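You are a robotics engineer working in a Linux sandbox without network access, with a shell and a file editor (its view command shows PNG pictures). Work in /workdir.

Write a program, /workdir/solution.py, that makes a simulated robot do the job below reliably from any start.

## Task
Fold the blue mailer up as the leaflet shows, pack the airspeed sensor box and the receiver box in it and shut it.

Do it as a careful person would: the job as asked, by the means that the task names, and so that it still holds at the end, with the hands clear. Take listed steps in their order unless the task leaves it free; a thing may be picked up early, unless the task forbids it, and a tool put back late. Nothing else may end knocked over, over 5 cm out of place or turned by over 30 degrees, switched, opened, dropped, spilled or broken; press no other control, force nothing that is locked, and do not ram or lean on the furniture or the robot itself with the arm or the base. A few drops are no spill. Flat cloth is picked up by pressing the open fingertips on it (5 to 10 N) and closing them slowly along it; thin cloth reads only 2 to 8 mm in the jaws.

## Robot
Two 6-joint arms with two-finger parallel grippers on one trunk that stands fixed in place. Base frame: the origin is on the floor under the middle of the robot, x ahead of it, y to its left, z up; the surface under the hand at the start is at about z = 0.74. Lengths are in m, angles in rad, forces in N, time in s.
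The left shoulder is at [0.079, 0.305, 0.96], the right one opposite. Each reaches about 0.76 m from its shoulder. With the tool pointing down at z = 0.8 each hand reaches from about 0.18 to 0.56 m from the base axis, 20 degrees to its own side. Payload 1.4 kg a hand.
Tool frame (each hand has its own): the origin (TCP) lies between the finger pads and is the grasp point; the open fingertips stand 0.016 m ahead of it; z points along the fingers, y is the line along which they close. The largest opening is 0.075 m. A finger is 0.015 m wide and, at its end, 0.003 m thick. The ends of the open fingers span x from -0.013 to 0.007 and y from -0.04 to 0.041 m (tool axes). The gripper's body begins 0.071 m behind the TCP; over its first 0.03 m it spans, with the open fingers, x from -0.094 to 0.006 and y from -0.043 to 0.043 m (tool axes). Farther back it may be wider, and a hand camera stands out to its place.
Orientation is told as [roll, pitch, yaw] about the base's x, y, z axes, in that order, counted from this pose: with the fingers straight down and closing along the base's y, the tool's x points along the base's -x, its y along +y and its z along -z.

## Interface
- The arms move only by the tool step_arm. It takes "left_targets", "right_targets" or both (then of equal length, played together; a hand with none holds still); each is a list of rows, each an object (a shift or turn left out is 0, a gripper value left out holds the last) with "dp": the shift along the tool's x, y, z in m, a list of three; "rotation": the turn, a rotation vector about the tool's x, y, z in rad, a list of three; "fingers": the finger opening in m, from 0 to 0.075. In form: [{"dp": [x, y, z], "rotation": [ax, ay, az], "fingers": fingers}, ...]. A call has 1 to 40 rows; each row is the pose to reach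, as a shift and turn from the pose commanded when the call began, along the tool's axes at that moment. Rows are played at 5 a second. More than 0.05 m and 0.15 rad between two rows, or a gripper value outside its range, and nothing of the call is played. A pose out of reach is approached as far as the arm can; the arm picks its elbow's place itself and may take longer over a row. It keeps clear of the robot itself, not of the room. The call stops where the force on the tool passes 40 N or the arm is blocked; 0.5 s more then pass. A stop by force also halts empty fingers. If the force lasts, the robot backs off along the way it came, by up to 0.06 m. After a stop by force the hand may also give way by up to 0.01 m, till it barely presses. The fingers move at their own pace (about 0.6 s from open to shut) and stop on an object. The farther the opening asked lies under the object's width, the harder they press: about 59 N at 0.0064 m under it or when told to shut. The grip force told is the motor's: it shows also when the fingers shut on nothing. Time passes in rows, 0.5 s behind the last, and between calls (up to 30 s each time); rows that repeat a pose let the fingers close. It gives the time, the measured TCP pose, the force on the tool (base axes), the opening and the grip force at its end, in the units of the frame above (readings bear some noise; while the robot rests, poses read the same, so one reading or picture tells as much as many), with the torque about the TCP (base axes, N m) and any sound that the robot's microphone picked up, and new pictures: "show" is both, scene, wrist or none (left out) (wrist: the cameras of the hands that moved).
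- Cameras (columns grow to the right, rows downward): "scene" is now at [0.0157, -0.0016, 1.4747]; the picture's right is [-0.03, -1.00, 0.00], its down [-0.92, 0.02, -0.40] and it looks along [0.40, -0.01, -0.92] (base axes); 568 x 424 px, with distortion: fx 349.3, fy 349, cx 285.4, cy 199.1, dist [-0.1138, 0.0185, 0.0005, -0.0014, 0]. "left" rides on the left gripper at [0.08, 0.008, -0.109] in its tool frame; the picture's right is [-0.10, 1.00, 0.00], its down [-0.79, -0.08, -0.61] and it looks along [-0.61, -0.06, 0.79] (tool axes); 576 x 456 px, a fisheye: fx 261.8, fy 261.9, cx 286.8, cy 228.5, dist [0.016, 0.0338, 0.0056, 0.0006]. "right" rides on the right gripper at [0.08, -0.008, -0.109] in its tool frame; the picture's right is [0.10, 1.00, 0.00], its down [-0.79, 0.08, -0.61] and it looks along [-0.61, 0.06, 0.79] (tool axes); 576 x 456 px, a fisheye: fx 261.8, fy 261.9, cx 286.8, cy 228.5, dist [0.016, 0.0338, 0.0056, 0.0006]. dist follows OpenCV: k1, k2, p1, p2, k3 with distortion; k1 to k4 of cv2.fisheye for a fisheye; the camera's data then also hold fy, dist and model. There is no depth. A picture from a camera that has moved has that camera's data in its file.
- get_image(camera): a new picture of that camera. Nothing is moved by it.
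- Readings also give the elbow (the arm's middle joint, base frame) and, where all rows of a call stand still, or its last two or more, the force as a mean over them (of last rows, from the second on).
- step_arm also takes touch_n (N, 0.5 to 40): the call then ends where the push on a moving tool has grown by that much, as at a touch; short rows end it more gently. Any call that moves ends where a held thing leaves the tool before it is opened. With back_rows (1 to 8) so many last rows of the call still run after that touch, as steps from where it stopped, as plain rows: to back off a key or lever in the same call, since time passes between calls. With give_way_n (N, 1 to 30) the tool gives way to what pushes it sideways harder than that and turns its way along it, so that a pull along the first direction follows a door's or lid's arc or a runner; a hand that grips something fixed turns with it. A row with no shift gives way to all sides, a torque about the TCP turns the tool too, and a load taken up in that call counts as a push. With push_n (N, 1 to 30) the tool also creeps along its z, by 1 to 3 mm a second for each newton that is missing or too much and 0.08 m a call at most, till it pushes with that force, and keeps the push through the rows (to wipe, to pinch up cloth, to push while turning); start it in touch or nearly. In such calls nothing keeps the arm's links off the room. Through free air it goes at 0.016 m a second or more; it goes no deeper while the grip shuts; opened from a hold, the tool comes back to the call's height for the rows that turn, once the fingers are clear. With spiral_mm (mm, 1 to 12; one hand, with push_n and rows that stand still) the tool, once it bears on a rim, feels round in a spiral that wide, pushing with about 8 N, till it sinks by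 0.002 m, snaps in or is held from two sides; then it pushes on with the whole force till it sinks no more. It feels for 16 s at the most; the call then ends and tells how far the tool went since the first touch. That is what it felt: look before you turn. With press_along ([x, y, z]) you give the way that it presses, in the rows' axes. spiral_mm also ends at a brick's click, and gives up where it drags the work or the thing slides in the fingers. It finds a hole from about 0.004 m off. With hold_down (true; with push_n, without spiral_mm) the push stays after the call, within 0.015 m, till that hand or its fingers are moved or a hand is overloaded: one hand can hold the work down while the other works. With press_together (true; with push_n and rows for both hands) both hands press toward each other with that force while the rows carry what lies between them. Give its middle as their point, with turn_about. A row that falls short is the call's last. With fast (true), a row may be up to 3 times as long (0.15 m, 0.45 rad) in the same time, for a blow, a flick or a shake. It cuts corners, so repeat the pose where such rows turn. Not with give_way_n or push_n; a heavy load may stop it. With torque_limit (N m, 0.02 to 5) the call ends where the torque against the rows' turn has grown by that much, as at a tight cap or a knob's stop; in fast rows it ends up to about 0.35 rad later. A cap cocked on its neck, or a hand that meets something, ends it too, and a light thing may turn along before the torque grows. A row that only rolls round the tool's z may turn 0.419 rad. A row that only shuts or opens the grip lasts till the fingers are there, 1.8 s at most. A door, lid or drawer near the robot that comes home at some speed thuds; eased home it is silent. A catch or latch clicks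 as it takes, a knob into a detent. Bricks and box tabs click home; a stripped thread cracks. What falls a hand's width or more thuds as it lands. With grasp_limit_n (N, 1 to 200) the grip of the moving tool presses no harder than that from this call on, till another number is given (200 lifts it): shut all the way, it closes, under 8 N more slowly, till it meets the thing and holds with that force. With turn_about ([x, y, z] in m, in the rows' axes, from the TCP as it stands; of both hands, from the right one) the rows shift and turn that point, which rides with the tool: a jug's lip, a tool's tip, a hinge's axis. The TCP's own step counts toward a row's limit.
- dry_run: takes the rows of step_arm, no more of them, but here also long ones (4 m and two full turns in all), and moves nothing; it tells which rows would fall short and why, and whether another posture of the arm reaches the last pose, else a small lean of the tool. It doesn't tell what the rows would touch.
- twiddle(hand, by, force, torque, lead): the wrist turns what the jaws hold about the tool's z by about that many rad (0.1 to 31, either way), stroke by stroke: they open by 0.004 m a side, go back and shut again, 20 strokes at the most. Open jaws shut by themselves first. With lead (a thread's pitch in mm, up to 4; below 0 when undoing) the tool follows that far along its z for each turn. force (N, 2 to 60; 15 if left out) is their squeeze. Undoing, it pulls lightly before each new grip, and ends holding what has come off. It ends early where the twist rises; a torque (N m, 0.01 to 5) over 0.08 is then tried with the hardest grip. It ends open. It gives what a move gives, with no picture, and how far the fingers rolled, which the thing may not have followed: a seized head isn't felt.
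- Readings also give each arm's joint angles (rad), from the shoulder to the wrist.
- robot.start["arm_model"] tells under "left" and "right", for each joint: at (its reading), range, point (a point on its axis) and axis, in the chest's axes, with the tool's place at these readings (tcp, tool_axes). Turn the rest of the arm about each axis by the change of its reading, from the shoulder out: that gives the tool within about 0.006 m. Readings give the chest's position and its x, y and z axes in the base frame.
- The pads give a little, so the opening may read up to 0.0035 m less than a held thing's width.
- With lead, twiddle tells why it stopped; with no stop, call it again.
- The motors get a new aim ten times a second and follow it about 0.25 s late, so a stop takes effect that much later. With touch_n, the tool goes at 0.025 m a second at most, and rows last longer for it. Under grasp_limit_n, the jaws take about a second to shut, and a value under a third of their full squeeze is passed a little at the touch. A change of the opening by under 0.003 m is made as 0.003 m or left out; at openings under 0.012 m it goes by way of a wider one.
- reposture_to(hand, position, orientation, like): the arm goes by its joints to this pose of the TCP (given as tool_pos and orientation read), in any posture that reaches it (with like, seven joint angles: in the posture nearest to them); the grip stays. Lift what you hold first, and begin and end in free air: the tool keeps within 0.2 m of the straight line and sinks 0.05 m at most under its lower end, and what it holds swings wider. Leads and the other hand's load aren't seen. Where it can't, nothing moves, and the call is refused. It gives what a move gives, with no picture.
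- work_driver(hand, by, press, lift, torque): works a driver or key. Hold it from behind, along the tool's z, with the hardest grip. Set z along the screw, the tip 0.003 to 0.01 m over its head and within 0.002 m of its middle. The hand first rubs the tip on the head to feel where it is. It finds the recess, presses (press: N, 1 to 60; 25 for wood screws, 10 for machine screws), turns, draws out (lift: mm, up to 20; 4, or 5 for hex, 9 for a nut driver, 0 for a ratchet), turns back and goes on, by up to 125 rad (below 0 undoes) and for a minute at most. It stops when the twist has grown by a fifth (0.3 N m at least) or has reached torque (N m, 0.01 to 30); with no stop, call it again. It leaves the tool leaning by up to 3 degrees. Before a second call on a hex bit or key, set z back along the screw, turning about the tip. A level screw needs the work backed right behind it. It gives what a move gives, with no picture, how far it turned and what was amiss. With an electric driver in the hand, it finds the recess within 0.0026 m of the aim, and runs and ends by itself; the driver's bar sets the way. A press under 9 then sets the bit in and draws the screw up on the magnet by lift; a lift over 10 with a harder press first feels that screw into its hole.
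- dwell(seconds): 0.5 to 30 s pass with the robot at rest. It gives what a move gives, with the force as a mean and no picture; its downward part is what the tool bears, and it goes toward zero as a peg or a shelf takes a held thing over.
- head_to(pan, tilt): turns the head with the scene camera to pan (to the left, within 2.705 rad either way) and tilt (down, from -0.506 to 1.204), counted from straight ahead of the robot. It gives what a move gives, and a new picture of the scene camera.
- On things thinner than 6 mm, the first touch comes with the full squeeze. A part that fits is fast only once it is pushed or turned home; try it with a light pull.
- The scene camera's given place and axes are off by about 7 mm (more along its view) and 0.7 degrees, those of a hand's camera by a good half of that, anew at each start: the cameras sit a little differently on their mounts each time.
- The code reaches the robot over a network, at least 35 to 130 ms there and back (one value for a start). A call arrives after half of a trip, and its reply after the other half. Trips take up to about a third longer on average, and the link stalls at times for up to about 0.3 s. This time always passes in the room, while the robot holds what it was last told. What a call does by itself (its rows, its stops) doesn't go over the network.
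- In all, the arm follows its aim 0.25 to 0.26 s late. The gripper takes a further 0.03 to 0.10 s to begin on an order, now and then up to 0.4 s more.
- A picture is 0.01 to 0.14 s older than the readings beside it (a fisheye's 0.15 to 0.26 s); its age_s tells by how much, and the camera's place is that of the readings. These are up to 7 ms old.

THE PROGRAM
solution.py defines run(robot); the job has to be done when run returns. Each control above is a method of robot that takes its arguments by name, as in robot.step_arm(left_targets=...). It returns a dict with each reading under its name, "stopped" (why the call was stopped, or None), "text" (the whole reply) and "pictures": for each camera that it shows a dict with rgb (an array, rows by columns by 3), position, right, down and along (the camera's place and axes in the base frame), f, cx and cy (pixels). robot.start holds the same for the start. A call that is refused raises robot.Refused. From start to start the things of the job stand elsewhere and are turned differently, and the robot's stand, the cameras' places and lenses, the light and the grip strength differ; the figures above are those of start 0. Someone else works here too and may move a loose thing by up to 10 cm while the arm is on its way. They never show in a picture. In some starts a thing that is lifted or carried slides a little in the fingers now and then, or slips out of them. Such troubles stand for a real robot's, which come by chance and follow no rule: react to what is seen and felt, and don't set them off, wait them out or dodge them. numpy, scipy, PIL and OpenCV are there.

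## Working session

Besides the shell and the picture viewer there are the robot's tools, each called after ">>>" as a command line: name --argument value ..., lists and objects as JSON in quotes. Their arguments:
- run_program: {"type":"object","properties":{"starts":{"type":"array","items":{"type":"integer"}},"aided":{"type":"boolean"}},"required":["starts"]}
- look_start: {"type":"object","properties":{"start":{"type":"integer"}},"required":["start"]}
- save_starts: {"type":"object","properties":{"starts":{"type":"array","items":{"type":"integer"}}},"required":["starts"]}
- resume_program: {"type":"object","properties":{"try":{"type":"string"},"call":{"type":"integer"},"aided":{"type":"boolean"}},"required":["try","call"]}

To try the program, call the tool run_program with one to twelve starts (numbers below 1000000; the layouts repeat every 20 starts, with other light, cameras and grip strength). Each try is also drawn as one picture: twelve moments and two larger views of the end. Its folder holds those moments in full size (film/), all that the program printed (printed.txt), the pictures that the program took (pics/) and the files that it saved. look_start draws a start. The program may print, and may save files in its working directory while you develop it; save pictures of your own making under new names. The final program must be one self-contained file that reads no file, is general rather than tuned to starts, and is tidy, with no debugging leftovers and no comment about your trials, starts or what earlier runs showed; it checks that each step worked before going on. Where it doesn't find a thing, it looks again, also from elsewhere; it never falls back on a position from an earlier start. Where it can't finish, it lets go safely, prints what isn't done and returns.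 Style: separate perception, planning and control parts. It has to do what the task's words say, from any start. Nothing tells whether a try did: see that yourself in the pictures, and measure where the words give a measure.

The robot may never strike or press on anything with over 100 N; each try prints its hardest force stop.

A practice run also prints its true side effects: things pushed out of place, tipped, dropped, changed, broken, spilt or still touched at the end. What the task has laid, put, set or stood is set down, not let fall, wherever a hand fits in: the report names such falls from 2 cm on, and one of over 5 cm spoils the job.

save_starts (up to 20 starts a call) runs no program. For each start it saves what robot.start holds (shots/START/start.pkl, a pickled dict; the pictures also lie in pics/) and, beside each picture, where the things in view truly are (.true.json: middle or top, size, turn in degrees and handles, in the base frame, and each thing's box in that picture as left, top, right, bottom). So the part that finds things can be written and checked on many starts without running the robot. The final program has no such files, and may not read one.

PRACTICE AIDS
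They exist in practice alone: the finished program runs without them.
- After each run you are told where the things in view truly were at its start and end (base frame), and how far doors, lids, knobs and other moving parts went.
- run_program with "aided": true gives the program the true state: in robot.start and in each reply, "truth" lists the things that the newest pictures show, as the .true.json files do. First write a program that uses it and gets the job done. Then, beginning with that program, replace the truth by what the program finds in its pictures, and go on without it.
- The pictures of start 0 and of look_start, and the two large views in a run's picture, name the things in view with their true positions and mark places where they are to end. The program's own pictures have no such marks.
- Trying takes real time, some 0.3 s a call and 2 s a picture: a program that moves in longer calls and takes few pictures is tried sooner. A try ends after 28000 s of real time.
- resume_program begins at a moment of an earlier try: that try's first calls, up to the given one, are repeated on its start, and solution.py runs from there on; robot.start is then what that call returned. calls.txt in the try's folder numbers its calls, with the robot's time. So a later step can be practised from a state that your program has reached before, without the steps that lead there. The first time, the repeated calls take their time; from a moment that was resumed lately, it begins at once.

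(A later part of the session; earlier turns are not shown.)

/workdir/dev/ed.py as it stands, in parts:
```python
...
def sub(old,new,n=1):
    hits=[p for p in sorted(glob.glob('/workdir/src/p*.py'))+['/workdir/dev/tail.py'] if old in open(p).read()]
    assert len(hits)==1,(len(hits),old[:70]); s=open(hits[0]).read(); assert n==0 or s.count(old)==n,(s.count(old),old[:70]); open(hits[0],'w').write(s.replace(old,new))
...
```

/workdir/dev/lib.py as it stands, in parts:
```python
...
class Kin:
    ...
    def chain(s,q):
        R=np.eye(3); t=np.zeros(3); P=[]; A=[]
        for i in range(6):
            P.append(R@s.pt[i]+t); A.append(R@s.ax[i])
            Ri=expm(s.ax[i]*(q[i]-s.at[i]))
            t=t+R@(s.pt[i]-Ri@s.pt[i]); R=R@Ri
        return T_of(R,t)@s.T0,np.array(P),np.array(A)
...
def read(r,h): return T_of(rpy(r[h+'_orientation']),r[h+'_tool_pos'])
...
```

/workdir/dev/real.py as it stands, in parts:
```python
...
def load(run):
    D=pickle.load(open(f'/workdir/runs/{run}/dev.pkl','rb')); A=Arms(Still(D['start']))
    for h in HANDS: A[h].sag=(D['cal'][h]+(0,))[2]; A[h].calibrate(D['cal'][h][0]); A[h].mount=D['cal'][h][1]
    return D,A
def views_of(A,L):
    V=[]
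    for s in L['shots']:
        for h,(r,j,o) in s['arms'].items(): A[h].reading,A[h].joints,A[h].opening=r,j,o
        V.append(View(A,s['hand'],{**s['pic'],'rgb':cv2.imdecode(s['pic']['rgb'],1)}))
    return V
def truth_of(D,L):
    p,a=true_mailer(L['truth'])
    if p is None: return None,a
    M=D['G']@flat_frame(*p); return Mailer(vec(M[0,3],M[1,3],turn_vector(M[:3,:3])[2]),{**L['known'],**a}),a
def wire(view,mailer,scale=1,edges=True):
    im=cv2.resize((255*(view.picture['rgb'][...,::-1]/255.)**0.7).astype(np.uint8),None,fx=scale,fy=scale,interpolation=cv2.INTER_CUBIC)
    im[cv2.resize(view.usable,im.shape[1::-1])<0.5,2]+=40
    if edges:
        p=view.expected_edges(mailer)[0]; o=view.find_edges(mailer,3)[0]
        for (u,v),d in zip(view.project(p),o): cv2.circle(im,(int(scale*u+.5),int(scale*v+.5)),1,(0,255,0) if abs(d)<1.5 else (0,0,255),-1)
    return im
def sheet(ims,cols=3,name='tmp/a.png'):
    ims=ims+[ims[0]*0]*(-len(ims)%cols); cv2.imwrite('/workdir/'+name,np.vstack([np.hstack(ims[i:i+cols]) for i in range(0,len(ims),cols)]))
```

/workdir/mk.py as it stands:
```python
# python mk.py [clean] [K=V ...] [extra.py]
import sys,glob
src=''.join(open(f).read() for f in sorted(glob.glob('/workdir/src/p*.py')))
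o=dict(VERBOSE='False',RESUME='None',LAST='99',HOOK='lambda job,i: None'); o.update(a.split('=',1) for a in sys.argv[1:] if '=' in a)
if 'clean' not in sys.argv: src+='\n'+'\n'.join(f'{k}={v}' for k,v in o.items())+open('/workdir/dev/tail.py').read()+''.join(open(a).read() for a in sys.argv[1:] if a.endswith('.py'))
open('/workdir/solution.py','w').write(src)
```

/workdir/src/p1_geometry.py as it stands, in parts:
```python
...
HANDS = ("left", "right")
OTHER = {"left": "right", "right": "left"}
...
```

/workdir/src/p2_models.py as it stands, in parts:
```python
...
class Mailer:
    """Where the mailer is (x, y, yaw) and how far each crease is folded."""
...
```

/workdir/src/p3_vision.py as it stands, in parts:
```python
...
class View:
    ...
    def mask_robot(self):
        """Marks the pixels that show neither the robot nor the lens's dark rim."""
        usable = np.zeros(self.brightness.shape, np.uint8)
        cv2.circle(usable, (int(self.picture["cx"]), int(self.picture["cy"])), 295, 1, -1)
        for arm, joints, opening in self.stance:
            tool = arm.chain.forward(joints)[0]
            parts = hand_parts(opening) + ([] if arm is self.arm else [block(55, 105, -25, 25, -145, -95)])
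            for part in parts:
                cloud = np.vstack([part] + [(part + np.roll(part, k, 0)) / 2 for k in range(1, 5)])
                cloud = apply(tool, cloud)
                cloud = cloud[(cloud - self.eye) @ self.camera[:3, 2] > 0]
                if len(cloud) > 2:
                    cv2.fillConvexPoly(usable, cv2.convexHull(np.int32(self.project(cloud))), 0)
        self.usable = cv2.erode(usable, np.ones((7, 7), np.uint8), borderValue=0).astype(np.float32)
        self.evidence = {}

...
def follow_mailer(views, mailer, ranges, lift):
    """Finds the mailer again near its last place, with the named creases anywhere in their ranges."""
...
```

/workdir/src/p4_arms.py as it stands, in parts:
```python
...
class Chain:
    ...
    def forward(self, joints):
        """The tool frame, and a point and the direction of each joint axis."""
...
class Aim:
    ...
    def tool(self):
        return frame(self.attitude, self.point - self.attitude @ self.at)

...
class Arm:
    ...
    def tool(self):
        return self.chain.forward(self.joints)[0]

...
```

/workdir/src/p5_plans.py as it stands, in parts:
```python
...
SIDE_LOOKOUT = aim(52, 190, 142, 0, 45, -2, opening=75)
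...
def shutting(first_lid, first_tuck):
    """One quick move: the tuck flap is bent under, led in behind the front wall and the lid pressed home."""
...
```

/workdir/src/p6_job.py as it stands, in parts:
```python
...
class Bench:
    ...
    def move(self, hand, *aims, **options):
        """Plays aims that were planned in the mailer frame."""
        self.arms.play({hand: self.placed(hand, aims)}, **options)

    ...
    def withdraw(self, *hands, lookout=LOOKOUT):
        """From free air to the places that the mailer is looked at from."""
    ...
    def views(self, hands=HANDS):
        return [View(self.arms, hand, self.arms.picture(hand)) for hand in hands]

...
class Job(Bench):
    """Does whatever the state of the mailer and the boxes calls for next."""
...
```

```bash
cd /workdir && cat dev/tr.py; ls runs | tail -14; python dev/tr.py 093_start16 | cut -c1-220 | tail -30
```

```text
# python dev/tr.py 078_start0 [from] [to]
import pickle,sys,numpy as np,glob
np.set_printoptions(precision=0,suppress=True,linewidth=220,formatter={'float':lambda x:f'{x:.0f}'})
D=pickle.load(open(glob.glob(f'/workdir/runs/{sys.argv[1]}')[0]+'/dev.pkl','rb')); a=int(sys.argv[2]) if len(sys.argv)>2 else 0; b=int(sys.argv[3]) if len(sys.argv)>3 else 9999
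def ab(n): return {'front':'F','back':'B','lid':'L','tuck':'T'}.get(n) or n[0]+{'outer':'O','top':'P','inner':'I','back ear':'BE','front ear':'FE','wing':'W'}[n.split(' ',1)[1]]
K={};P=None;st=''
for t in D['trace']:
    ch={k:v for k,v in t['ang'].items() if abs(v-K.get(k,0))>=1}; K.update(ch); mv=t['place'] is not None and (P is None or np.abs(t['place']-P).max()>.8)
    if mv: P=t['place']
    if a<=t['n']<=b:
        if t['step']!=st: st=t['step']; print('--',st)
        print(t['n'],f"t{t['time']:.0f}",' '.join(f"{h[0]}{v[0]} m{v[1]}"+(f" f{v[2]}" if np.abs(v[2]).max()>.5 else '')+(f" F{v[5]}" if len(v)>5 and np.abs(v[5]-v[2]).max()>1.5 else '')+f" w{v[3]:.0f}"+(f" g{v[4]:.0f}" if np.isscalar(v[4]) and v[3]>1 and v[4]>1.5 else '') for h,v in t['hands'].items()),'|',f'({P[0]:.0f} {P[1]:.0f} {P[2]:.1f})' if mv else '',f"tilt{t['tilt']:.0f}" if t['tilt'] else '',' '.join(f'{ab(k)}={v:.0f}' for k,v in ch.items()))
088_start4
088_start6
088_start9
089_start1
089_start4
089_start6
089_start9
090_start13
090_start16
090_start18
090_start9
091_start9
092_start9
093_start16
-- shut_lid
411 t890 l[438 74 215] m[-2 2 3] w59 | (424 62 2.0)  T=45 lW=96 rP=81 rW=99 rFE=90 rO=90 rI=99 rBE=90 lP=80 B=91 F=90
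412 t891 l[425 74 200] m[-1 1 7] F[0 -1 -2] w59 |   T=56 L=3 lI=100 F=91
414 t891 l[413 74 181] m[-4 1 3] f[0 0 -2] w59 |   T=76 L=7 lO=90 lBE=90 F=90
416 t892 l[407 74 157] m[-4 1 -1] f[0 0 -2] w59 |   T=97 L=12 lFE=90
418 t893 l[411 74 135] m[-2 0 4] f[0 0 -2] w56 g2 |   T=116
421 t895 l[401 74 119] m[-3 -2 7] f[0 0 -2] F[1 -0 -4] w46 g4 | (425 61 2.3)  L=30
423 t897 l[390 73 98] m[-3 -4 3] f[0 0 -2] w46 g3 | (427 60 2.2)  L=47
426 t899 l[385 73 80] m[-2 -2 0] f[0 0 -2] w45 | (435 62 1.8)  T=105 L=63
428 t900 l[383 73 67] m[-2 -2 1] f[0 0 -2] w46 |   T=104 L=69
430 t901 l[418 74 91] m[-0 0 -1] f[0 0 -2] w46 | (436 62 1.5)  T=103 L=72
432 t903 l[417 74 88] m[2 1 1] f[0 0 -2] w52 |   
434 t904 l[414 74 80] m[3 1 0] f[0 0 -2] w52 |   T=98 L=80
436 t905 l[412 74 69] m[0 1 -3] f[0 0 -3] w40 | (434 62 2.3)  L=91 T=88
438 t906 l[412 74 66] m[-1 -0 -2] f[0 0 -6] w40 |   
440 t908 l[413 74 126] m[0 0 -1] w40 |   
441 t911 l[347 227 140] m[-1 0 -1] w75 r[354 -103 140] m[-1 0 0] w75 |   
444 t915 l[468 255 142] m[-1 -0 -0] w75 r[476 -125 142] m[-1 0 0] w75 |   
447 t918 l[347 227 140] m[-0 1 -1] w75 r[354 -103 140] m[-0 0 -1] w75 |   
```

```bash
cd /workdir && ls runs/093_start16 runs/093_start16/film; python dev/tr.py 090_start16 400 420 | cut -c1-200; for s in 9 13 18; do python dev/tr.py 090_start$s | grep -A4 -- '-- shut_lid' | cut -c1-200; done
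```

```text
runs/093_start16:
calls.txt
dev.pkl
film
film.png
pics
printed.txt
solution.py

runs/093_start16/film:
00_0s.png
01_23s.png
02_64s.png
03_86s.png
04_111s.png
05_159s.png
06_230s.png
07_379s.png
08_505s.png
09_625s.png
10_861s.png
11_919s.png
-- fold_tuck
401 t873 l[434 115 199] m[-0 -1 1] f[0 0 -1] w2 g57 | (421 64 1.2)  T=48 L=3 F=91
402 t875 l[434 115 199] m[0 -1 2] w40 |   T=39 L=1
403 t876 l[398 169 225] m[-1 1 -0] w40 |   
404 t880 l[342 229 140] m[1 1 -1] w75 r[353 -101 140] m[-0 -0 -1] w75 |   F=90 B=91
405 t883 l[463 258 142] m[1 1 -1] w75 r[476 -122 142] m[0 -1 0] w75 |   B=90 F=91
408 t886 l[342 229 140] m[0 1 -1] w75 r[353 -101 140] m[-1 -0 0] w75 |   B=91
-- shut_lid
411 t890 l[438 74 215] m[-1 3 3] w59 | (422 63 0.9)  T=46 L=0 F=90
412 t897 l[412 74 66] m[-11 8 -13] f[0 0 -6] F[1 -0 -3] w40 | (492 54 -2.0)  T=77 L=61
413 t898 l[413 74 126] m[-1 2 1] w40 | (498 51 -2.4)  T=58 L=36
414 t901 l[347 227 140] m[-1 -1 -0] w75 r[354 -103 140] m[-1 -0 0] w75 |   
415 t904 l[468 255 142] m[-0 0 -0] w75 r[476 -125 142] m[-1 -1 0] w75 |   F=91
418 t907 l[347 227 140] m[1 1 -0] w75 r[354 -103 140] m[-1 -0 -0] w75 |   
-- shut_lid
416 t926 r[430 -42 216] m[1 0 -0] w59 |   
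417 t932 r[403 -41 66] m[-0 -1 -1] f[0 0 -6] w40 | (417 -33 -0.6)  L=91 T=88
418 t934 r[403 -41 126] m[1 1 -1] w40 |   
419 t936 l[342 134 140] m[-1 1 -3] w75 r[338 -195 140] m[1 1 1] w75 |   
-- shut_lid
426 t959 r[428 -37 218] m[1 -1 -0] w59 |   
427 t965 r[398 -38 66] m[1 1 1] f[0 0 -6] w40 | (412 -28 2.3)  L=91 T=88
428 t967 r[398 -38 126] m[4 3 3] w40 |   
429 t970 l[329 135 140] m[-1 1 0] w75 r[341 -195 140] m[-2 1 -1] w75 |   F=88
-- shut_lid
409 t927 r[425 -41 213] m[-2 -1 2] w59 | (407 -31 1.9)  T=47 L=0
410 t933 r[400 -42 66] m[1 1 -1] f[0 0 -6] w40 | (413 -31 1.5)  L=91 T=88
411 t935 r[401 -42 126] m[-0 1 -1] w40 |   
412 t938 l[332 131 140] m[-0 1 -0] w73 r[342 -199 140] m[-0 1 -1] w74 |   
```

```bash
cd /workdir && cat > tmp/x.py <<'EOF'

def shut_lid(self):
    hand, lid = HANDS[int(self.mailer.place[1] < 0)], self.mailer["lid"]
    near, shut = shutting(lid, self.mailer["tuck"])
    self.withdraw(OTHER[hand], lookout=SIDE_LOOKOUT)
    self.move(hand, *near)
    self.views()
    self.move(hand, *shut[:CUT], rest=0)
    self.views()
    self.move(hand, shut[CUT-1], rest=0)
    raise KeyError
Job.shut_lid=shut_lid
EOF
python mk.py "RESUME=('090_start16',410)" CUT=5 tmp/x.py; cat dev/show.py
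```

```text
# python dev/show.py run n1,n2 [truth|result|none] [scale] [cols]
exec(open('/workdir/dev/real.py').read())
D,A=load(sys.argv[1]); ns=list(map(int,sys.argv[2].split(','))); mode=(sys.argv+['truth'])[3]; sc=float((sys.argv+['1','1'])[4]) if len(sys.argv)>4 else 1; ims=[]
for L in D['looks']:
    if L['n'] in ns:
        m=truth_of(D,L)[0] if mode=='truth' else Mailer(*L.get('result',L['prior']))
        for v in views_of(A,L): im=wire(v,m,sc,mode!='none'); cv2.putText(im,f"{L['n']} {v.arm.hand}",(5,20),0,.6,(0,255,255)); ims.append(im)
sheet(ims,int(sys.argv[5]) if len(sys.argv)>5 else min(3,len(ims)))
```

>>> resume_program --try "090_start16" --call 410 --aided true

```text
start 16: the program ran to its end; ended at 896 s after 8 calls; force stops 0; side effects: spares lid is still touched; spares flap is still touched; picture: runs/094_start16/film.png
truly, at the start (base frame, m): blue mailer middle [0.33, 0.063, 0.741], turned -112.0 degrees; airspeed sensor box middle [0.54, 0.311, 0.749], turned 151.0 degrees; blue mailer inside top [0.334, 0.061, 0.743], turned -112.0 degrees; receiver box middle [0.476, -0.178, 0.749], turned 22.0 degrees; clamp bar middle [0.387, -0.465, 0.746], turned -90.0 degrees; blue mailer left front ear middle [0.293, 0.202, 0.741], turned to -0.0 degrees (shut 90.0, open 0.0); blue mailer left wall top middle [0.39, 0.211, 0.741], turned to 0.0 degrees (shut 90.0, open 0.0); peg strip middle [0.387, -0.615, 0.749], turned -90.0 degrees; blue mailer left outer wall middle [0.377, 0.179, 0.741], turned to -0.0 degrees (shut 90.0, open 0.0); blue mailer left inner wall middle [0.403, 0.243, 0.741], turned to 0.0 degrees (shut 90.0, open 0.0); battery pack middle [0.407, -0.315, 0.75], turned -86.0 degrees; blue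 mailer front wall middle [0.249, 0.096, 0.741], turned to 0.0 degrees (shut 90.0, open 0.0); blue mailer left back ear middle [0.454, 0.137, 0.741], turned to 0.0 degrees (shut 90.0, open 0.0); autopilot middle [0.512, -0.315, 0.748], turned -180.0 degrees; blue mailer back wall middle [0.412, 0.03, 0.741], turned to -0.0 degrees (shut 90.0, open 0.0); trailing edge strip middle [0.417, 0.462, 0.76], turned 0.0 degrees
truly, at the end (base frame, m): blue mailer middle [0.424, 0.061, 0.741], turned -90.0 degrees; airspeed sensor box middle [0.424, 0.093, 0.752], turned -179.0 degrees; blue mailer inside top [0.428, 0.061, 0.743], turned -90.0 degrees; receiver box middle [0.42, 0.032, 0.752], turned 1.0 degrees; blue mailer tuck flap middle [0.41, 0.061, 0.878], turned to 115.5 degrees (shut 90.0, open 0.0); blue mailer lid middle [0.453, 0.062, 0.853], turned to 27.3 degrees (shut 90.0, open 0.0); blue mailer left lid wing middle [0.432, 0.141, 0.842], turned to 96.0 degrees (shut 90.0, open 0.0); blue mailer left wall top middle [0.423, 0.152, 0.805], turned to 79.5 degrees (shut 90.0, open 0.0); blue mailer right lid wing middle [0.433, -0.017, 0.842], turned to 98.8 degrees (shut 90.0, open 0.0); blue mailer front wall middle [0.367, 0.061, 0.773], turned to 89.5 degrees (shut 90.0, open 0.0); blue mailer back wall middle [0.48, 0.062, 0.773], turned to 91.2 degrees (shut 90.0, open 0.0); blue mailer left inner wall middle [0.423, 0.148, 0.775], turned to 99.8 degrees (shut 90.0, open 0.0); blue mailer left outer wall middle [0.423, 0.155, 0.773], turned to 89.7 degrees (shut 90.0, open 0.0); blue mailer left front ear middle [0.391, 0.151, 0.772], turned to 89.5 degrees (shut 90.0, open 0.0); blue mailer right wall top middle [0.425, -0.029, 0.805], turned to 80.6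 degrees (shut 90.0, open 0.0); blue mailer right inner wall middle [0.425, -0.025, 0.775], turned to 98.6 degrees (shut 90.0, open 0.0)
truly, parts that move: blue mailer left front ear turns from 90 (shut) to 0 (open) degrees: -0 at the start, -0 to 89.5 on the way, 89.5 at the end; blue mailer left wall top turns from 90 (shut) to 0 (open) degrees: 0 at the start, 0 to 79.5 on the way, 79.5 at the end; blue mailer left outer wall turns from 90 (shut) to 0 (open) degrees: -0 at the start, -0 to 89.7 on the way, 89.7 at the end; blue mailer left inner wall turns from 90 (shut) to 0 (open) degrees: 0 at the start, 0 to 99.8 on the way, 99.8 at the end; blue mailer front wall turns from 90 (shut) to 0 (open) degrees: 0 at the start, 0 to 89.5 on the way, 89.5 at the end; blue mailer left back ear turns from 90 (shut) to 0 (open) degrees: 0 at the start, 0 to 0 on the way, 0 at the end; blue mailer back wall turns from 90 (shut) to 0 (open) degrees: -0 at the start, -0 to 91.2 on the way, 91.2 at the end; blue mailer right wall top turns from 90 (shut) to 0 (open) degrees: 80.6 at the start, 80.6 to 80.6 on the way, 80.6 at the end
shut_lid @410 
FAILED 418 KeyError() Traceback (most recent call last):
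  File "solution.py", line 2054, in run
    try: job.attempt(*step)
         ~~~~~~~~~~~^^^^^^^
  File "solution.py", line 1943, in attempt
    step(*arguments)
    ~~~~^^^^^^^^^^^^
  File "solution.py", line 2089, in shut_lid
    raise KeyError
KeyError
```

```bash
cd /workdir && python dev/tr.py 094_start16 | cut -c1-200; cat dev/real.py; python dev/show.py 094_start16 414,417 none 1 2
```

```text
-- shut_lid
411 t889 r[476 -125 142] m[-0 0 -0] w75 | (421 64 1.1)  rW=99 lP=80 lW=96 rP=81 lO=90 rO=90 lI=100 rI=99 L=1 T=39 F=90 B=90
412 t893 l[438 74 215] m[-0 3 4] w59 | (423 63 0.3)  T=44
415 t895 l[401 74 119] m[-1 -0 9] f[0 0 -2] F[1 -1 -5] w47 g4 |   T=116 L=27 B=91 lFE=90
418 t896 l[401 74 119] m[-2 -0 9] f[0 0 -2] F[1 -1 -5] w47 g3 |   
import glob,pickle,time,sys,os
for f in sorted(glob.glob('/workdir/src/p*.py')): exec(compile(open(f).read(),f,'exec'))
np.set_printoptions(precision=2,suppress=True,linewidth=200)
class Still:
    def __init__(s,st): s.start=st
def tru(r,n):
    for t in r.get('truth',[]):
        if t['name']==n: return t
def overlay(view,mailer,reach=3,extra=()):
    im=cv2.resize((255*(view.picture['rgb'][...,::-1]/255.)**0.75).astype(np.uint8),None,fx=2,fy=2,interpolation=cv2.INTER_CUBIC)
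    im[cv2.resize(view.usable,None,fx=2,fy=2)<0.5,2]+=50
    p=view.expected_edges(mailer)[0]; o=view.find_edges(mailer,reach)[0]
    for (u,v),d in zip(view.project(p),o): cv2.circle(im,(int(2*u+.5),int(2*v+.5)),2,(0,255,0) if abs(d)<1.5 else (0,0,255),-1)
    for P in extra: cv2.polylines(im,[cv2.convexHull(np.int32(2*view.project(P)))],True,(255,0,255))
    return im
def survey(s,run='077'):
    st,L=pickle.load(open(f'/workdir/runs/{run}_start{s}/log.pkl','rb')); A=Arms(Still(st)); V=[]
    for r,_ in L:
        [A[h].note(r) for h in HANDS]; V+=[View(A,h,r['pictures'][h]) for h in HANDS]
    return st,A,V
CHEAT=False;VERBOSE=False;RESUME=None;LAST=99
exec(open('/workdir/dev/tail.py').read().split('class Spy')[0])
def load(run):
    D=pickle.load(open(f'/workdir/runs/{run}/dev.pkl','rb')); A=Arms(Still(D['start']))
    for h in HANDS: A[h].sag=(D['cal'][h]+(0,))[2]; A[h].calibrate(D['cal'][h][0]); A[h].mount=D['cal'][h][1]
    return D,A
def views_of(A,L):
    V=[]
    for s in L['shots']:
        for h,(r,j,o) in s['arms'].items(): A[h].reading,A[h].joints,A[h].opening=r,j,o
        V.append(View(A,s['hand'],{**s['pic'],'rgb':cv2.imdecode(s['pic']['rgb'],1)}))
    return V
def truth_of(D,L):
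    p,a=true_mailer(L['truth'])
    if p is None: return None,a
    M=D['G']@flat_frame(*p); return Mailer(vec(M[0,3],M[1,3],turn_vector(M[:3,:3])[2]),{**L['known'],**a}),a
def wire(view,mailer,scale=1,edges=True):
    im=cv2.resize((255*(view.picture['rgb'][...,::-1]/255.)**0.7).astype(np.uint8),None,fx=scale,fy=scale,interpolation=cv2.INTER_CUBIC)
    im[cv2.resize(view.usable,im.shape[1::-1])<0.5,2]+=40
    if edges:
        p=view.expected_edges(mailer)[0]; o=view.find_edges(mailer,3)[0]
        for (u,v),d in zip(view.project(p),o): cv2.circle(im,(int(scale*u+.5),int(scale*v+.5)),1,(0,255,0) if abs(d)<1.5 else (0,0,255),-1)
    return im
def sheet(ims,cols=3,name='tmp/a.png'):
    ims=ims+[ims[0]*0]*(-len(ims)%cols); cv2.imwrite('/workdir/'+name,np.vstack([np.hstack(ims[i:i+cols]) for i in range(0,len(ims),cols)]))
```

View /workdir/tmp/a.png

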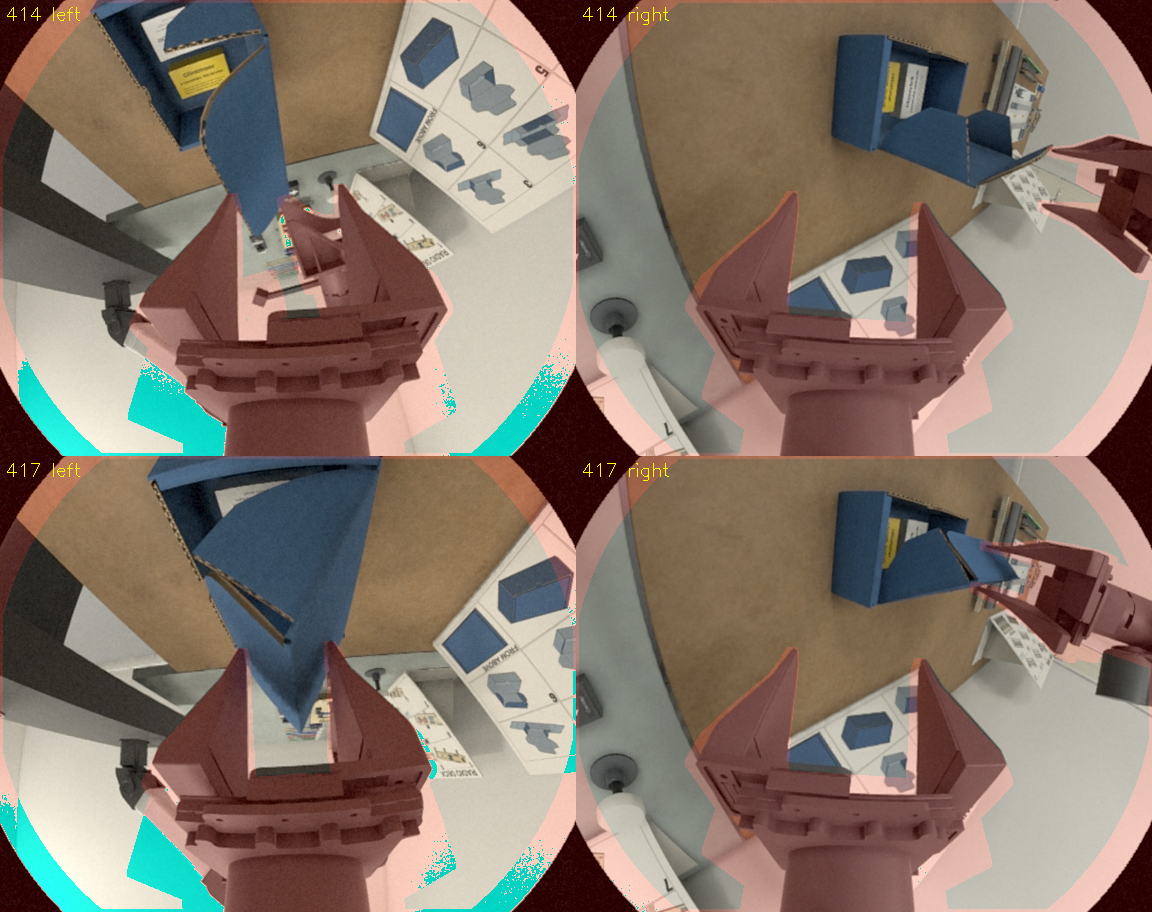

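```bash
cd /workdir && sed -i 's/    raise KeyError/    raise Trouble("x")/' tmp/x.py && cat >> tmp/x.py <<'EOF'
Job.attempt=lambda s,step,*a: step(*a)
EOF
python mk.py "RESUME=('090_start16',410)" CUT=7 tmp/x.py
```

```text
(no output)
```

>>> resume_program --try "090_start16" --call 410 --aided true

```text
start 16: the program ran to its end; ended at 898 s after 9 calls; force stops 0; side effects: spares lid is still touched; spares flap is still touched; picture: runs/095_start16/film.png
truly, at the start (base frame, m): blue mailer middle [0.33, 0.063, 0.741], turned -112.0 degrees; airspeed sensor box middle [0.54, 0.311, 0.749], turned 151.0 degrees; blue mailer inside top [0.334, 0.061, 0.743], turned -112.0 degrees; receiver box middle [0.476, -0.178, 0.749], turned 22.0 degrees; clamp bar middle [0.387, -0.465, 0.746], turned -90.0 degrees; blue mailer left front ear middle [0.293, 0.202, 0.741], turned to -0.0 degrees (shut 90.0, open 0.0); blue mailer left wall top middle [0.39, 0.211, 0.741], turned to 0.0 degrees (shut 90.0, open 0.0); peg strip middle [0.387, -0.615, 0.749], turned -90.0 degrees; blue mailer left outer wall middle [0.377, 0.179, 0.741], turned to -0.0 degrees (shut 90.0, open 0.0); blue mailer left inner wall middle [0.403, 0.243, 0.741], turned to 0.0 degrees (shut 90.0, open 0.0); battery pack middle [0.407, -0.315, 0.75], turned -86.0 degrees; blue mailer front wall middle [0.249, 0.096, 0.741], turned to 0.0 degrees (shut 90.0, open 0.0); blue mailer left back ear middle [0.454, 0.137, 0.741], turned to 0.0 degrees (shut 90.0, open 0.0); autopilot middle [0.512, -0.315, 0.748], turned -180.0 degrees; blue mailer back wall middle [0.412, 0.03, 0.741], turned to -0.0 degrees (shut 90.0, open 0.0); trailing edge strip middle [0.417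, 0.462, 0.76], turned 0.0 degrees
truly, at the end (base frame, m): blue mailer middle [0.434, 0.06, 0.741], turned -88.0 degrees; airspeed sensor box middle [0.432, 0.091, 0.752], turned -177.0 degrees; receiver box middle [0.43, 0.029, 0.752], turned 2.0 degrees; blue mailer tuck flap middle [0.39, 0.058, 0.831], turned to 111.5 degrees (shut 90.0, open 0.0); blue mailer lid middle [0.441, 0.06, 0.832], turned to 59.1 degrees (shut 90.0, open 0.0); blue mailer left lid wing middle [0.427, 0.139, 0.812], turned to 95.9 degrees (shut 90.0, open 0.0); blue mailer front wall middle [0.377, 0.058, 0.773], turned to 89.5 degrees (shut 90.0, open 0.0); blue mailer left wall top middle [0.431, 0.15, 0.805], turned to 79.5 degrees (shut 90.0, open 0.0); blue mailer left front ear middle [0.399, 0.149, 0.772], turned to 89.5 degrees (shut 90.0, open 0.0); blue mailer left inner wall middle [0.431, 0.146, 0.775], turned to 99.8 degrees (shut 90.0, open 0.0); blue mailer right lid wing middle [0.432, -0.019, 0.812], turned to 98.8 degrees (shut 90.0, open 0.0); blue mailer left outer wall middle [0.431, 0.153, 0.773], turned to 89.7 degrees (shut 90.0, open 0.0); blue mailer back wall middle [0.49, 0.061, 0.773], turned to 91.2 degrees (shut 90.0, open 0.0); blue mailer right wall top middle [0.437, -0.03, 0.805], turned to 80.6 degrees (shut 90.0, open 0.0); blue mailer right front ear middle [0.405, -0.031, 0.772], turned to 89.5 degrees (shut 90.0, open 0.0); blue mailer right inner wall middle [0.436, -0.027, 0.775], turned to 98.6 degrees (shut 90.0, open 0.0)
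truly, parts that move: blue mailer left front ear turns from 90 (shut) to 0 (open) degrees: -0 at the start, -0 to 89.5 on the way, 89.5 at the end; blue mailer left wall top turns from 90 (shut) to 0 (open) degrees: 0 at the start, 0 to 79.5 on the way, 79.5 at the end; blue mailer left outer wall turns from 90 (shut) to 0 (open) degrees: -0 at the start, -0 to 89.7 on the way, 89.7 at the end; blue mailer left inner wall turns from 90 (shut) to 0 (open) degrees: 0 at the start, 0 to 99.8 on the way, 99.8 at the end; blue mailer front wall turns from 90 (shut) to 0 (open) degrees: 0 at the start, 0 to 89.5 on the way, 89.5 at the end; blue mailer left back ear turns from 90 (shut) to 0 (open) degrees: 0 at the start, 0 to 0 on the way, 0 at the end; blue mailer back wall turns from 90 (shut) to 0 (open) degrees: -0 at the start, -0 to 91.2 on the way, 91.2 at the end; blue mailer right wall top turns from 90 (shut) to 0 (open) degrees: 80.6 at the start, 80.6 to 80.6 on the way, 80.6 at the end
  !! 415 ['stopped in row 12 (left hand): the held thing left the tool; the commanded pose is now the measured one']
shut_lid @410 
FAILED 419 Trouble('x')
```

```bash
cd /workdir && python dev/tr.py 095_start16 | cut -c1-200; python dev/show.py 095_start16 417 none 1 2
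```

```text
-- shut_lid
411 t889 r[476 -125 142] m[0 0 0] w75 | (421 64 1.1)  rW=99 lP=80 lW=96 rP=81 lO=90 rO=90 lI=100 rI=99 L=1 T=39 F=90 B=90
412 t892 l[438 74 215] m[-2 3 3] w59 | (423 62 2.2)  T=45
416 t897 l[385 73 80] m[1 -3 3] f[0 0 -2] w44 g3 | (433 61 1.5)  T=112 L=59 lFE=90 B=91 rFE=90
419 t898 l[385 73 80] m[1 -3 3] f[0 0 -2] w44 g2 |   Traceback (most recent call last):
  File "/workdir/dev/show.py", line 8, in <module>
    sheet(ims,int(sys.argv[5]) if len(sys.argv)>5 else min(3,len(ims)))
    ~~~~~^^^^^^^^^^^^^^^^^^^^^^^^^^^^^^^^^^^^^^^^^^^^^^^^^^^^^^^^^^^^^^
  File "<string>", line 45, in sheet
IndexError: list index out of range
```

View /workdir/tmp/a.png

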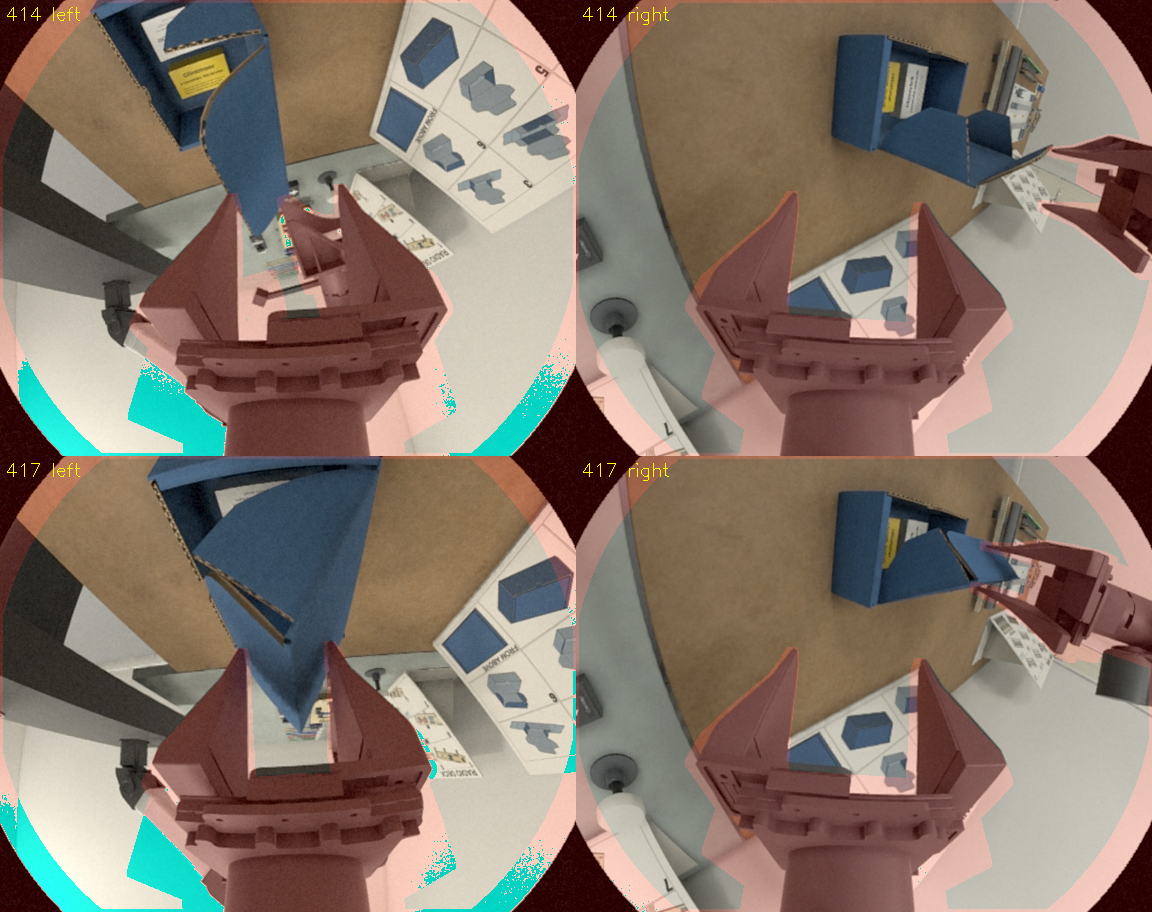

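```bash
cd /workdir && python dev/show.py 090_start16 410 result 1 2
```

```text
(no output)
```

View /workdir/tmp/a.png

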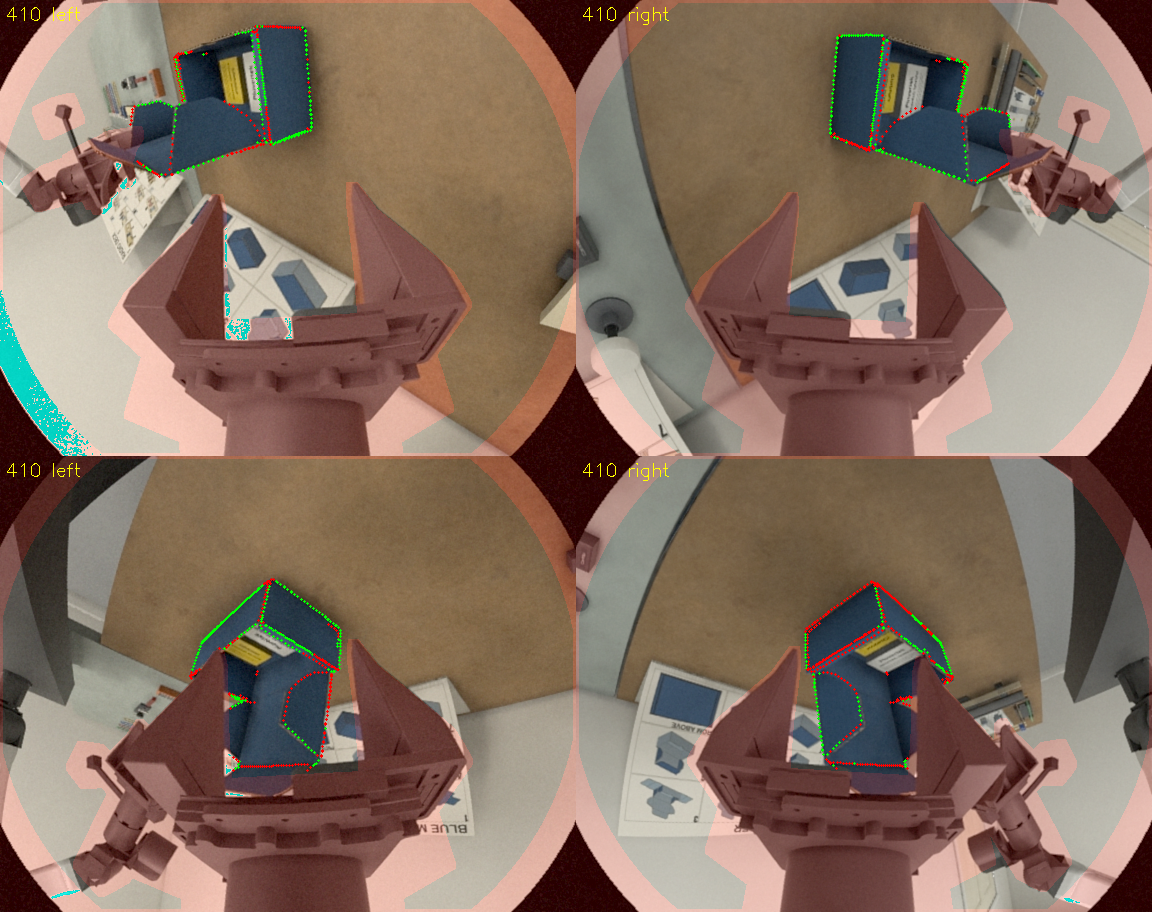

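```bash
cd /workdir && cat dev/ev.py dev/st.py dev/ed.py
```

```text
# python dev/ev.py pattern [step-substring] : one-step evaluation of follow_mailer on logged looks
import os; os.environ['OMP_NUM_THREADS']='1'; os.environ['OPENBLAS_NUM_THREADS']='1'
exec(open('/workdir/dev/real.py').read()); cv2.setNumThreads(1)
for a in sys.argv[3:]: exec(a)
from multiprocessing import Pool
def one(f):
    run=f.split('/')[-2]; D,A=load(run); R=[]
    for L in D['looks']:
        if 'result' not in L or (len(sys.argv)>2 and not re.search(sys.argv[2],L['step'])): continue
        T,seen=truth_of(D,L)
        if T is None: continue
        V=views_of(A,L); t0=time.process_time(); lift=2 if L['step']=='tilt_floor' or (L['step']=='fold_back_wall' and not L['doubts']) else .2
        m,share=follow_mailer(V,Mailer(*L["prior"]),L["doubts"],lift)
        R.append(dict(run=run,n=L['n'],step=L['step'],hands=''.join(v.arm.hand[0] for v in V),e=m.place-T.place,ang={k:(m[k],seen.get(k),0) for k in L['doubts']},share=share,t=time.process_time()-t0,tilt=L['truth']['blue mailer']['tilt']))
    return R
F=[f for p in sys.argv[1].split(',') for f in sorted(glob.glob(f'/workdir/runs/{p}*/dev.pkl'))]
with Pool(2) as P: R=sum(P.map(one,F,1),[])
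pickle.dump(R,open('/workdir/tmp/ev.pkl','wb'))
np.set_printoptions(precision=1)
G={}
for r in R: G.setdefault((r['step'],r['hands'],bool(r['ang'])),[]).append(r)
for k,g in G.items():
    E=np.array([r['e'] for r in g]); ok=norm(E*[1,1,2],axis=1)<12; E=E[ok] if ok.any() else E; a={}
    for r in g:
        for n,(m,t,s) in r['ang'].items():
            if t is not None and abs(m-t)<10: a.setdefault(ab(n),[]).append(m-t)
    print(f"{k[0][:15]:15} {k[1]:2} n{len(g):2} t{np.mean([r['t'] for r in g]):.1f} sh{np.median([r['share'] for r in g]):.2f}/{min(r['share'] for r in g):.2f}",E.mean(0),E.std(0),' '.join(f'{n}{np.mean(v):+.0f}~{np.std(v):.1f}' for n,v in a.items()))
for r in R:
    bad=' '.join(f'{ab(n)}={m:.0f}/{t:.0f}~{s:.0f}' for n,(m,t,s) in r['ang'].items() if t is not None and abs(m-t)>=10)
    if bad or norm(r['e']*[1,1,2])>8: print(r['run'],r['n'],r['step'],r['hands'],r['e'],bad,f"sh{r['share']:.2f}",f"tilt{r['tilt']}" if r['tilt'] else '')
# python dev/st.py 090 : estimate minus truth at every take_stock
exec(open('/workdir/dev/real.py').read()); G={}
for f in [f for p in sys.argv[1].split(',') for f in sorted(glob.glob(f'/workdir/runs/{p}*/dev.pkl'))]:
    D=pickle.load(open(f,'rb'))
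    for L in D['looks']:
        if 'result' in L and len(L['shots'])>1:
            T,a=truth_of(D,L); g=G.setdefault(L['step'],{})
            if T is not None: g.setdefault('place',[]).append(L['result'][0]-T.place)
            for k in L['doubts']:
                if T is not None and k in T.angles and len(L['doubts'])<6: g.setdefault(ab(k)+'?'*(k not in a),[]).append(L['result'][1][k]-T[k])
for k,g in G.items(): print(k,np.mean(g.get('place',[0]),0).round(1),np.std(g.get('place',[0]),0).round(1),' '.join(f"{n}{np.round(v).astype(int).tolist()}".replace(', ',',') for n,v in g.items() if n!='place'))
import glob
def sub(old,new,n=1):
    hits=[p for p in sorted(glob.glob('/workdir/src/p*.py'))+['/workdir/dev/tail.py'] if old in open(p).read()]
    assert len(hits)==1,(len(hits),old[:70]); s=open(hits[0]).read(); assert n==0 or s.count(old)==n,(s.count(old),old[:70]); open(hits[0],'w').write(s.replace(old,new))
def between(a,b,new):
    "replaces from the start of a up to the start of b"
    hits=[p for p in sorted(glob.glob('/workdir/src/p*.py'))+['/workdir/dev/tail.py'] if a in open(p).read()]
    assert len(hits)==1,(len(hits),a[:70]); s=open(hits[0]).read(); assert s.count(a)==1,a; i=s.index(a); j=s.index(b,i+1) if b else len(s); open(hits[0],'w').write(s[:i]+new+s[j:])
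```

```bash
cd /workdir && python dev/ev.py 090 'fold_tuck|shut_lid|fold_wing' | grep -v ' [lr]  n' ; python - <<'EOF'
import sys; sys.path.insert(0,'/workdir/dev')
from ed import *
sub('''            tool = arm.chain.forward(joints)[0]
            parts = hand_parts''','''            tool = arm.chain.forward(joints)[0]
            if tool[2, 3] > 100 and norm(tool[:3, 3] - self.eye) > 400:    # behind all that is looked at
                continue
            parts = hand_parts''')
EOF
python dev/ev.py 090 'fold_tuck|shut_lid|fold_wing' | grep -v ' [lr]  n'
```

```text
fold_wing left  lrlr n 4 t0.8 sh0.68/0.65 [ 0.5  0.1 -0. ] [1.  0.3 0.1] lW-3~0.2 L-0~0.0
fold_wing right lrlr n 7 t1.2 sh0.69/0.65 [0.2 0.4 0.1] [0.9 0.2 0.1] rW-2~1.8 L+1~1.1
fold_tuck       lrlr n 4 t0.6 sh0.70/0.67 [-0.   0.6  0.1] [1.  0.3 0. ] T+3~0.5 L+3~0.0
shut_lid        lrlr n 4 t2.1 sh0.69/0.68 [0.4 0.2 0.1] [0.8 0.3 0.1] L+2~1.1 T-3~0.0
090_start13 310 fold_wing left r [10.8  2.4  0.2]  sh0.32 
fold_wing left  lrlr n 4 t0.8 sh0.69/0.67 [0.8 0.1 0. ] [1.1 0.4 0.1] lW-2~0.2 L+0~0.0
fold_wing right lrlr n 7 t1.2 sh0.68/0.65 [0.4 0.4 0.1] [0.9 0.3 0.1] rW-1~1.6 L+1~1.0
fold_tuck       lrlr n 4 t0.7 sh0.70/0.67 [0.  0.6 0.1] [1.  0.3 0. ] T+3~0.4 L+3~0.0
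shut_lid        lrlr n 4 t2.1 sh0.69/0.68 [0.4 0.2 0.1] [0.8 0.3 0.1] L+2~1.1 T-3~0.0
090_start13 310 fold_wing left r [10.8  2.4  0.2]  sh0.32 
```

```bash
cd /workdir && cat > tmp/z.py <<'EOF'
exec(open('/workdir/dev/real.py').read())
D,A=load('090_start16'); L=[L for L in D['looks'] if L['n']==410][0]; V=views_of(A,L); T,_=truth_of(D,L)
m,sh=follow_mailer(V,Mailer(*L['prior']),L['doubts'],.2); print(fmt if 0 else '',{k:round(m[k],1) for k in m.angles},{k:round(T[k],1) for k in T.angles})
ims=[]
for mm in (m,replace(T,place=m.place,lift=m.lift)):
  for v,(x,y) in zip(V[:2],((70,10),(240,10))):
    im=wire(v,mm,2.4); ims.append(im[int(2.4*y):int(2.4*y)+450,int(2.4*x):int(2.4*x)+640])
sheet(ims,2)
EOF
python tmp/z.py
```

```text
 {'left wing': np.float64(93.0), 'back': 89.5, 'lid': np.float64(4.5), 'front': 89.5, 'right back ear': 90, 'right front ear': 90, 'left back ear': 90, 'left front ear': 90, 'left inner': 99, 'left top': 80, 'left outer': np.float64(89.1), 'right inner': 99, 'right top': 80, 'right outer': np.float64(89.6), 'right wing': np.float64(95.6), 'tuck': np.float64(42.3)} {'left front ear': 89.5, 'left outer': 89.7, 'left top': 79.5, 'right inner': 98.7, 'left inner': 99.8, 'front': 89.5, 'right top': 80.6, 'right back ear': 89.5, 'left back ear': 89.5, 'right outer': 89.6, 'right wing': 98.8, 'back': 90.0, 'left wing': 96.0, 'lid': 1.4, 'right front ear': 89.5, 'tuck': 39.2}
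```

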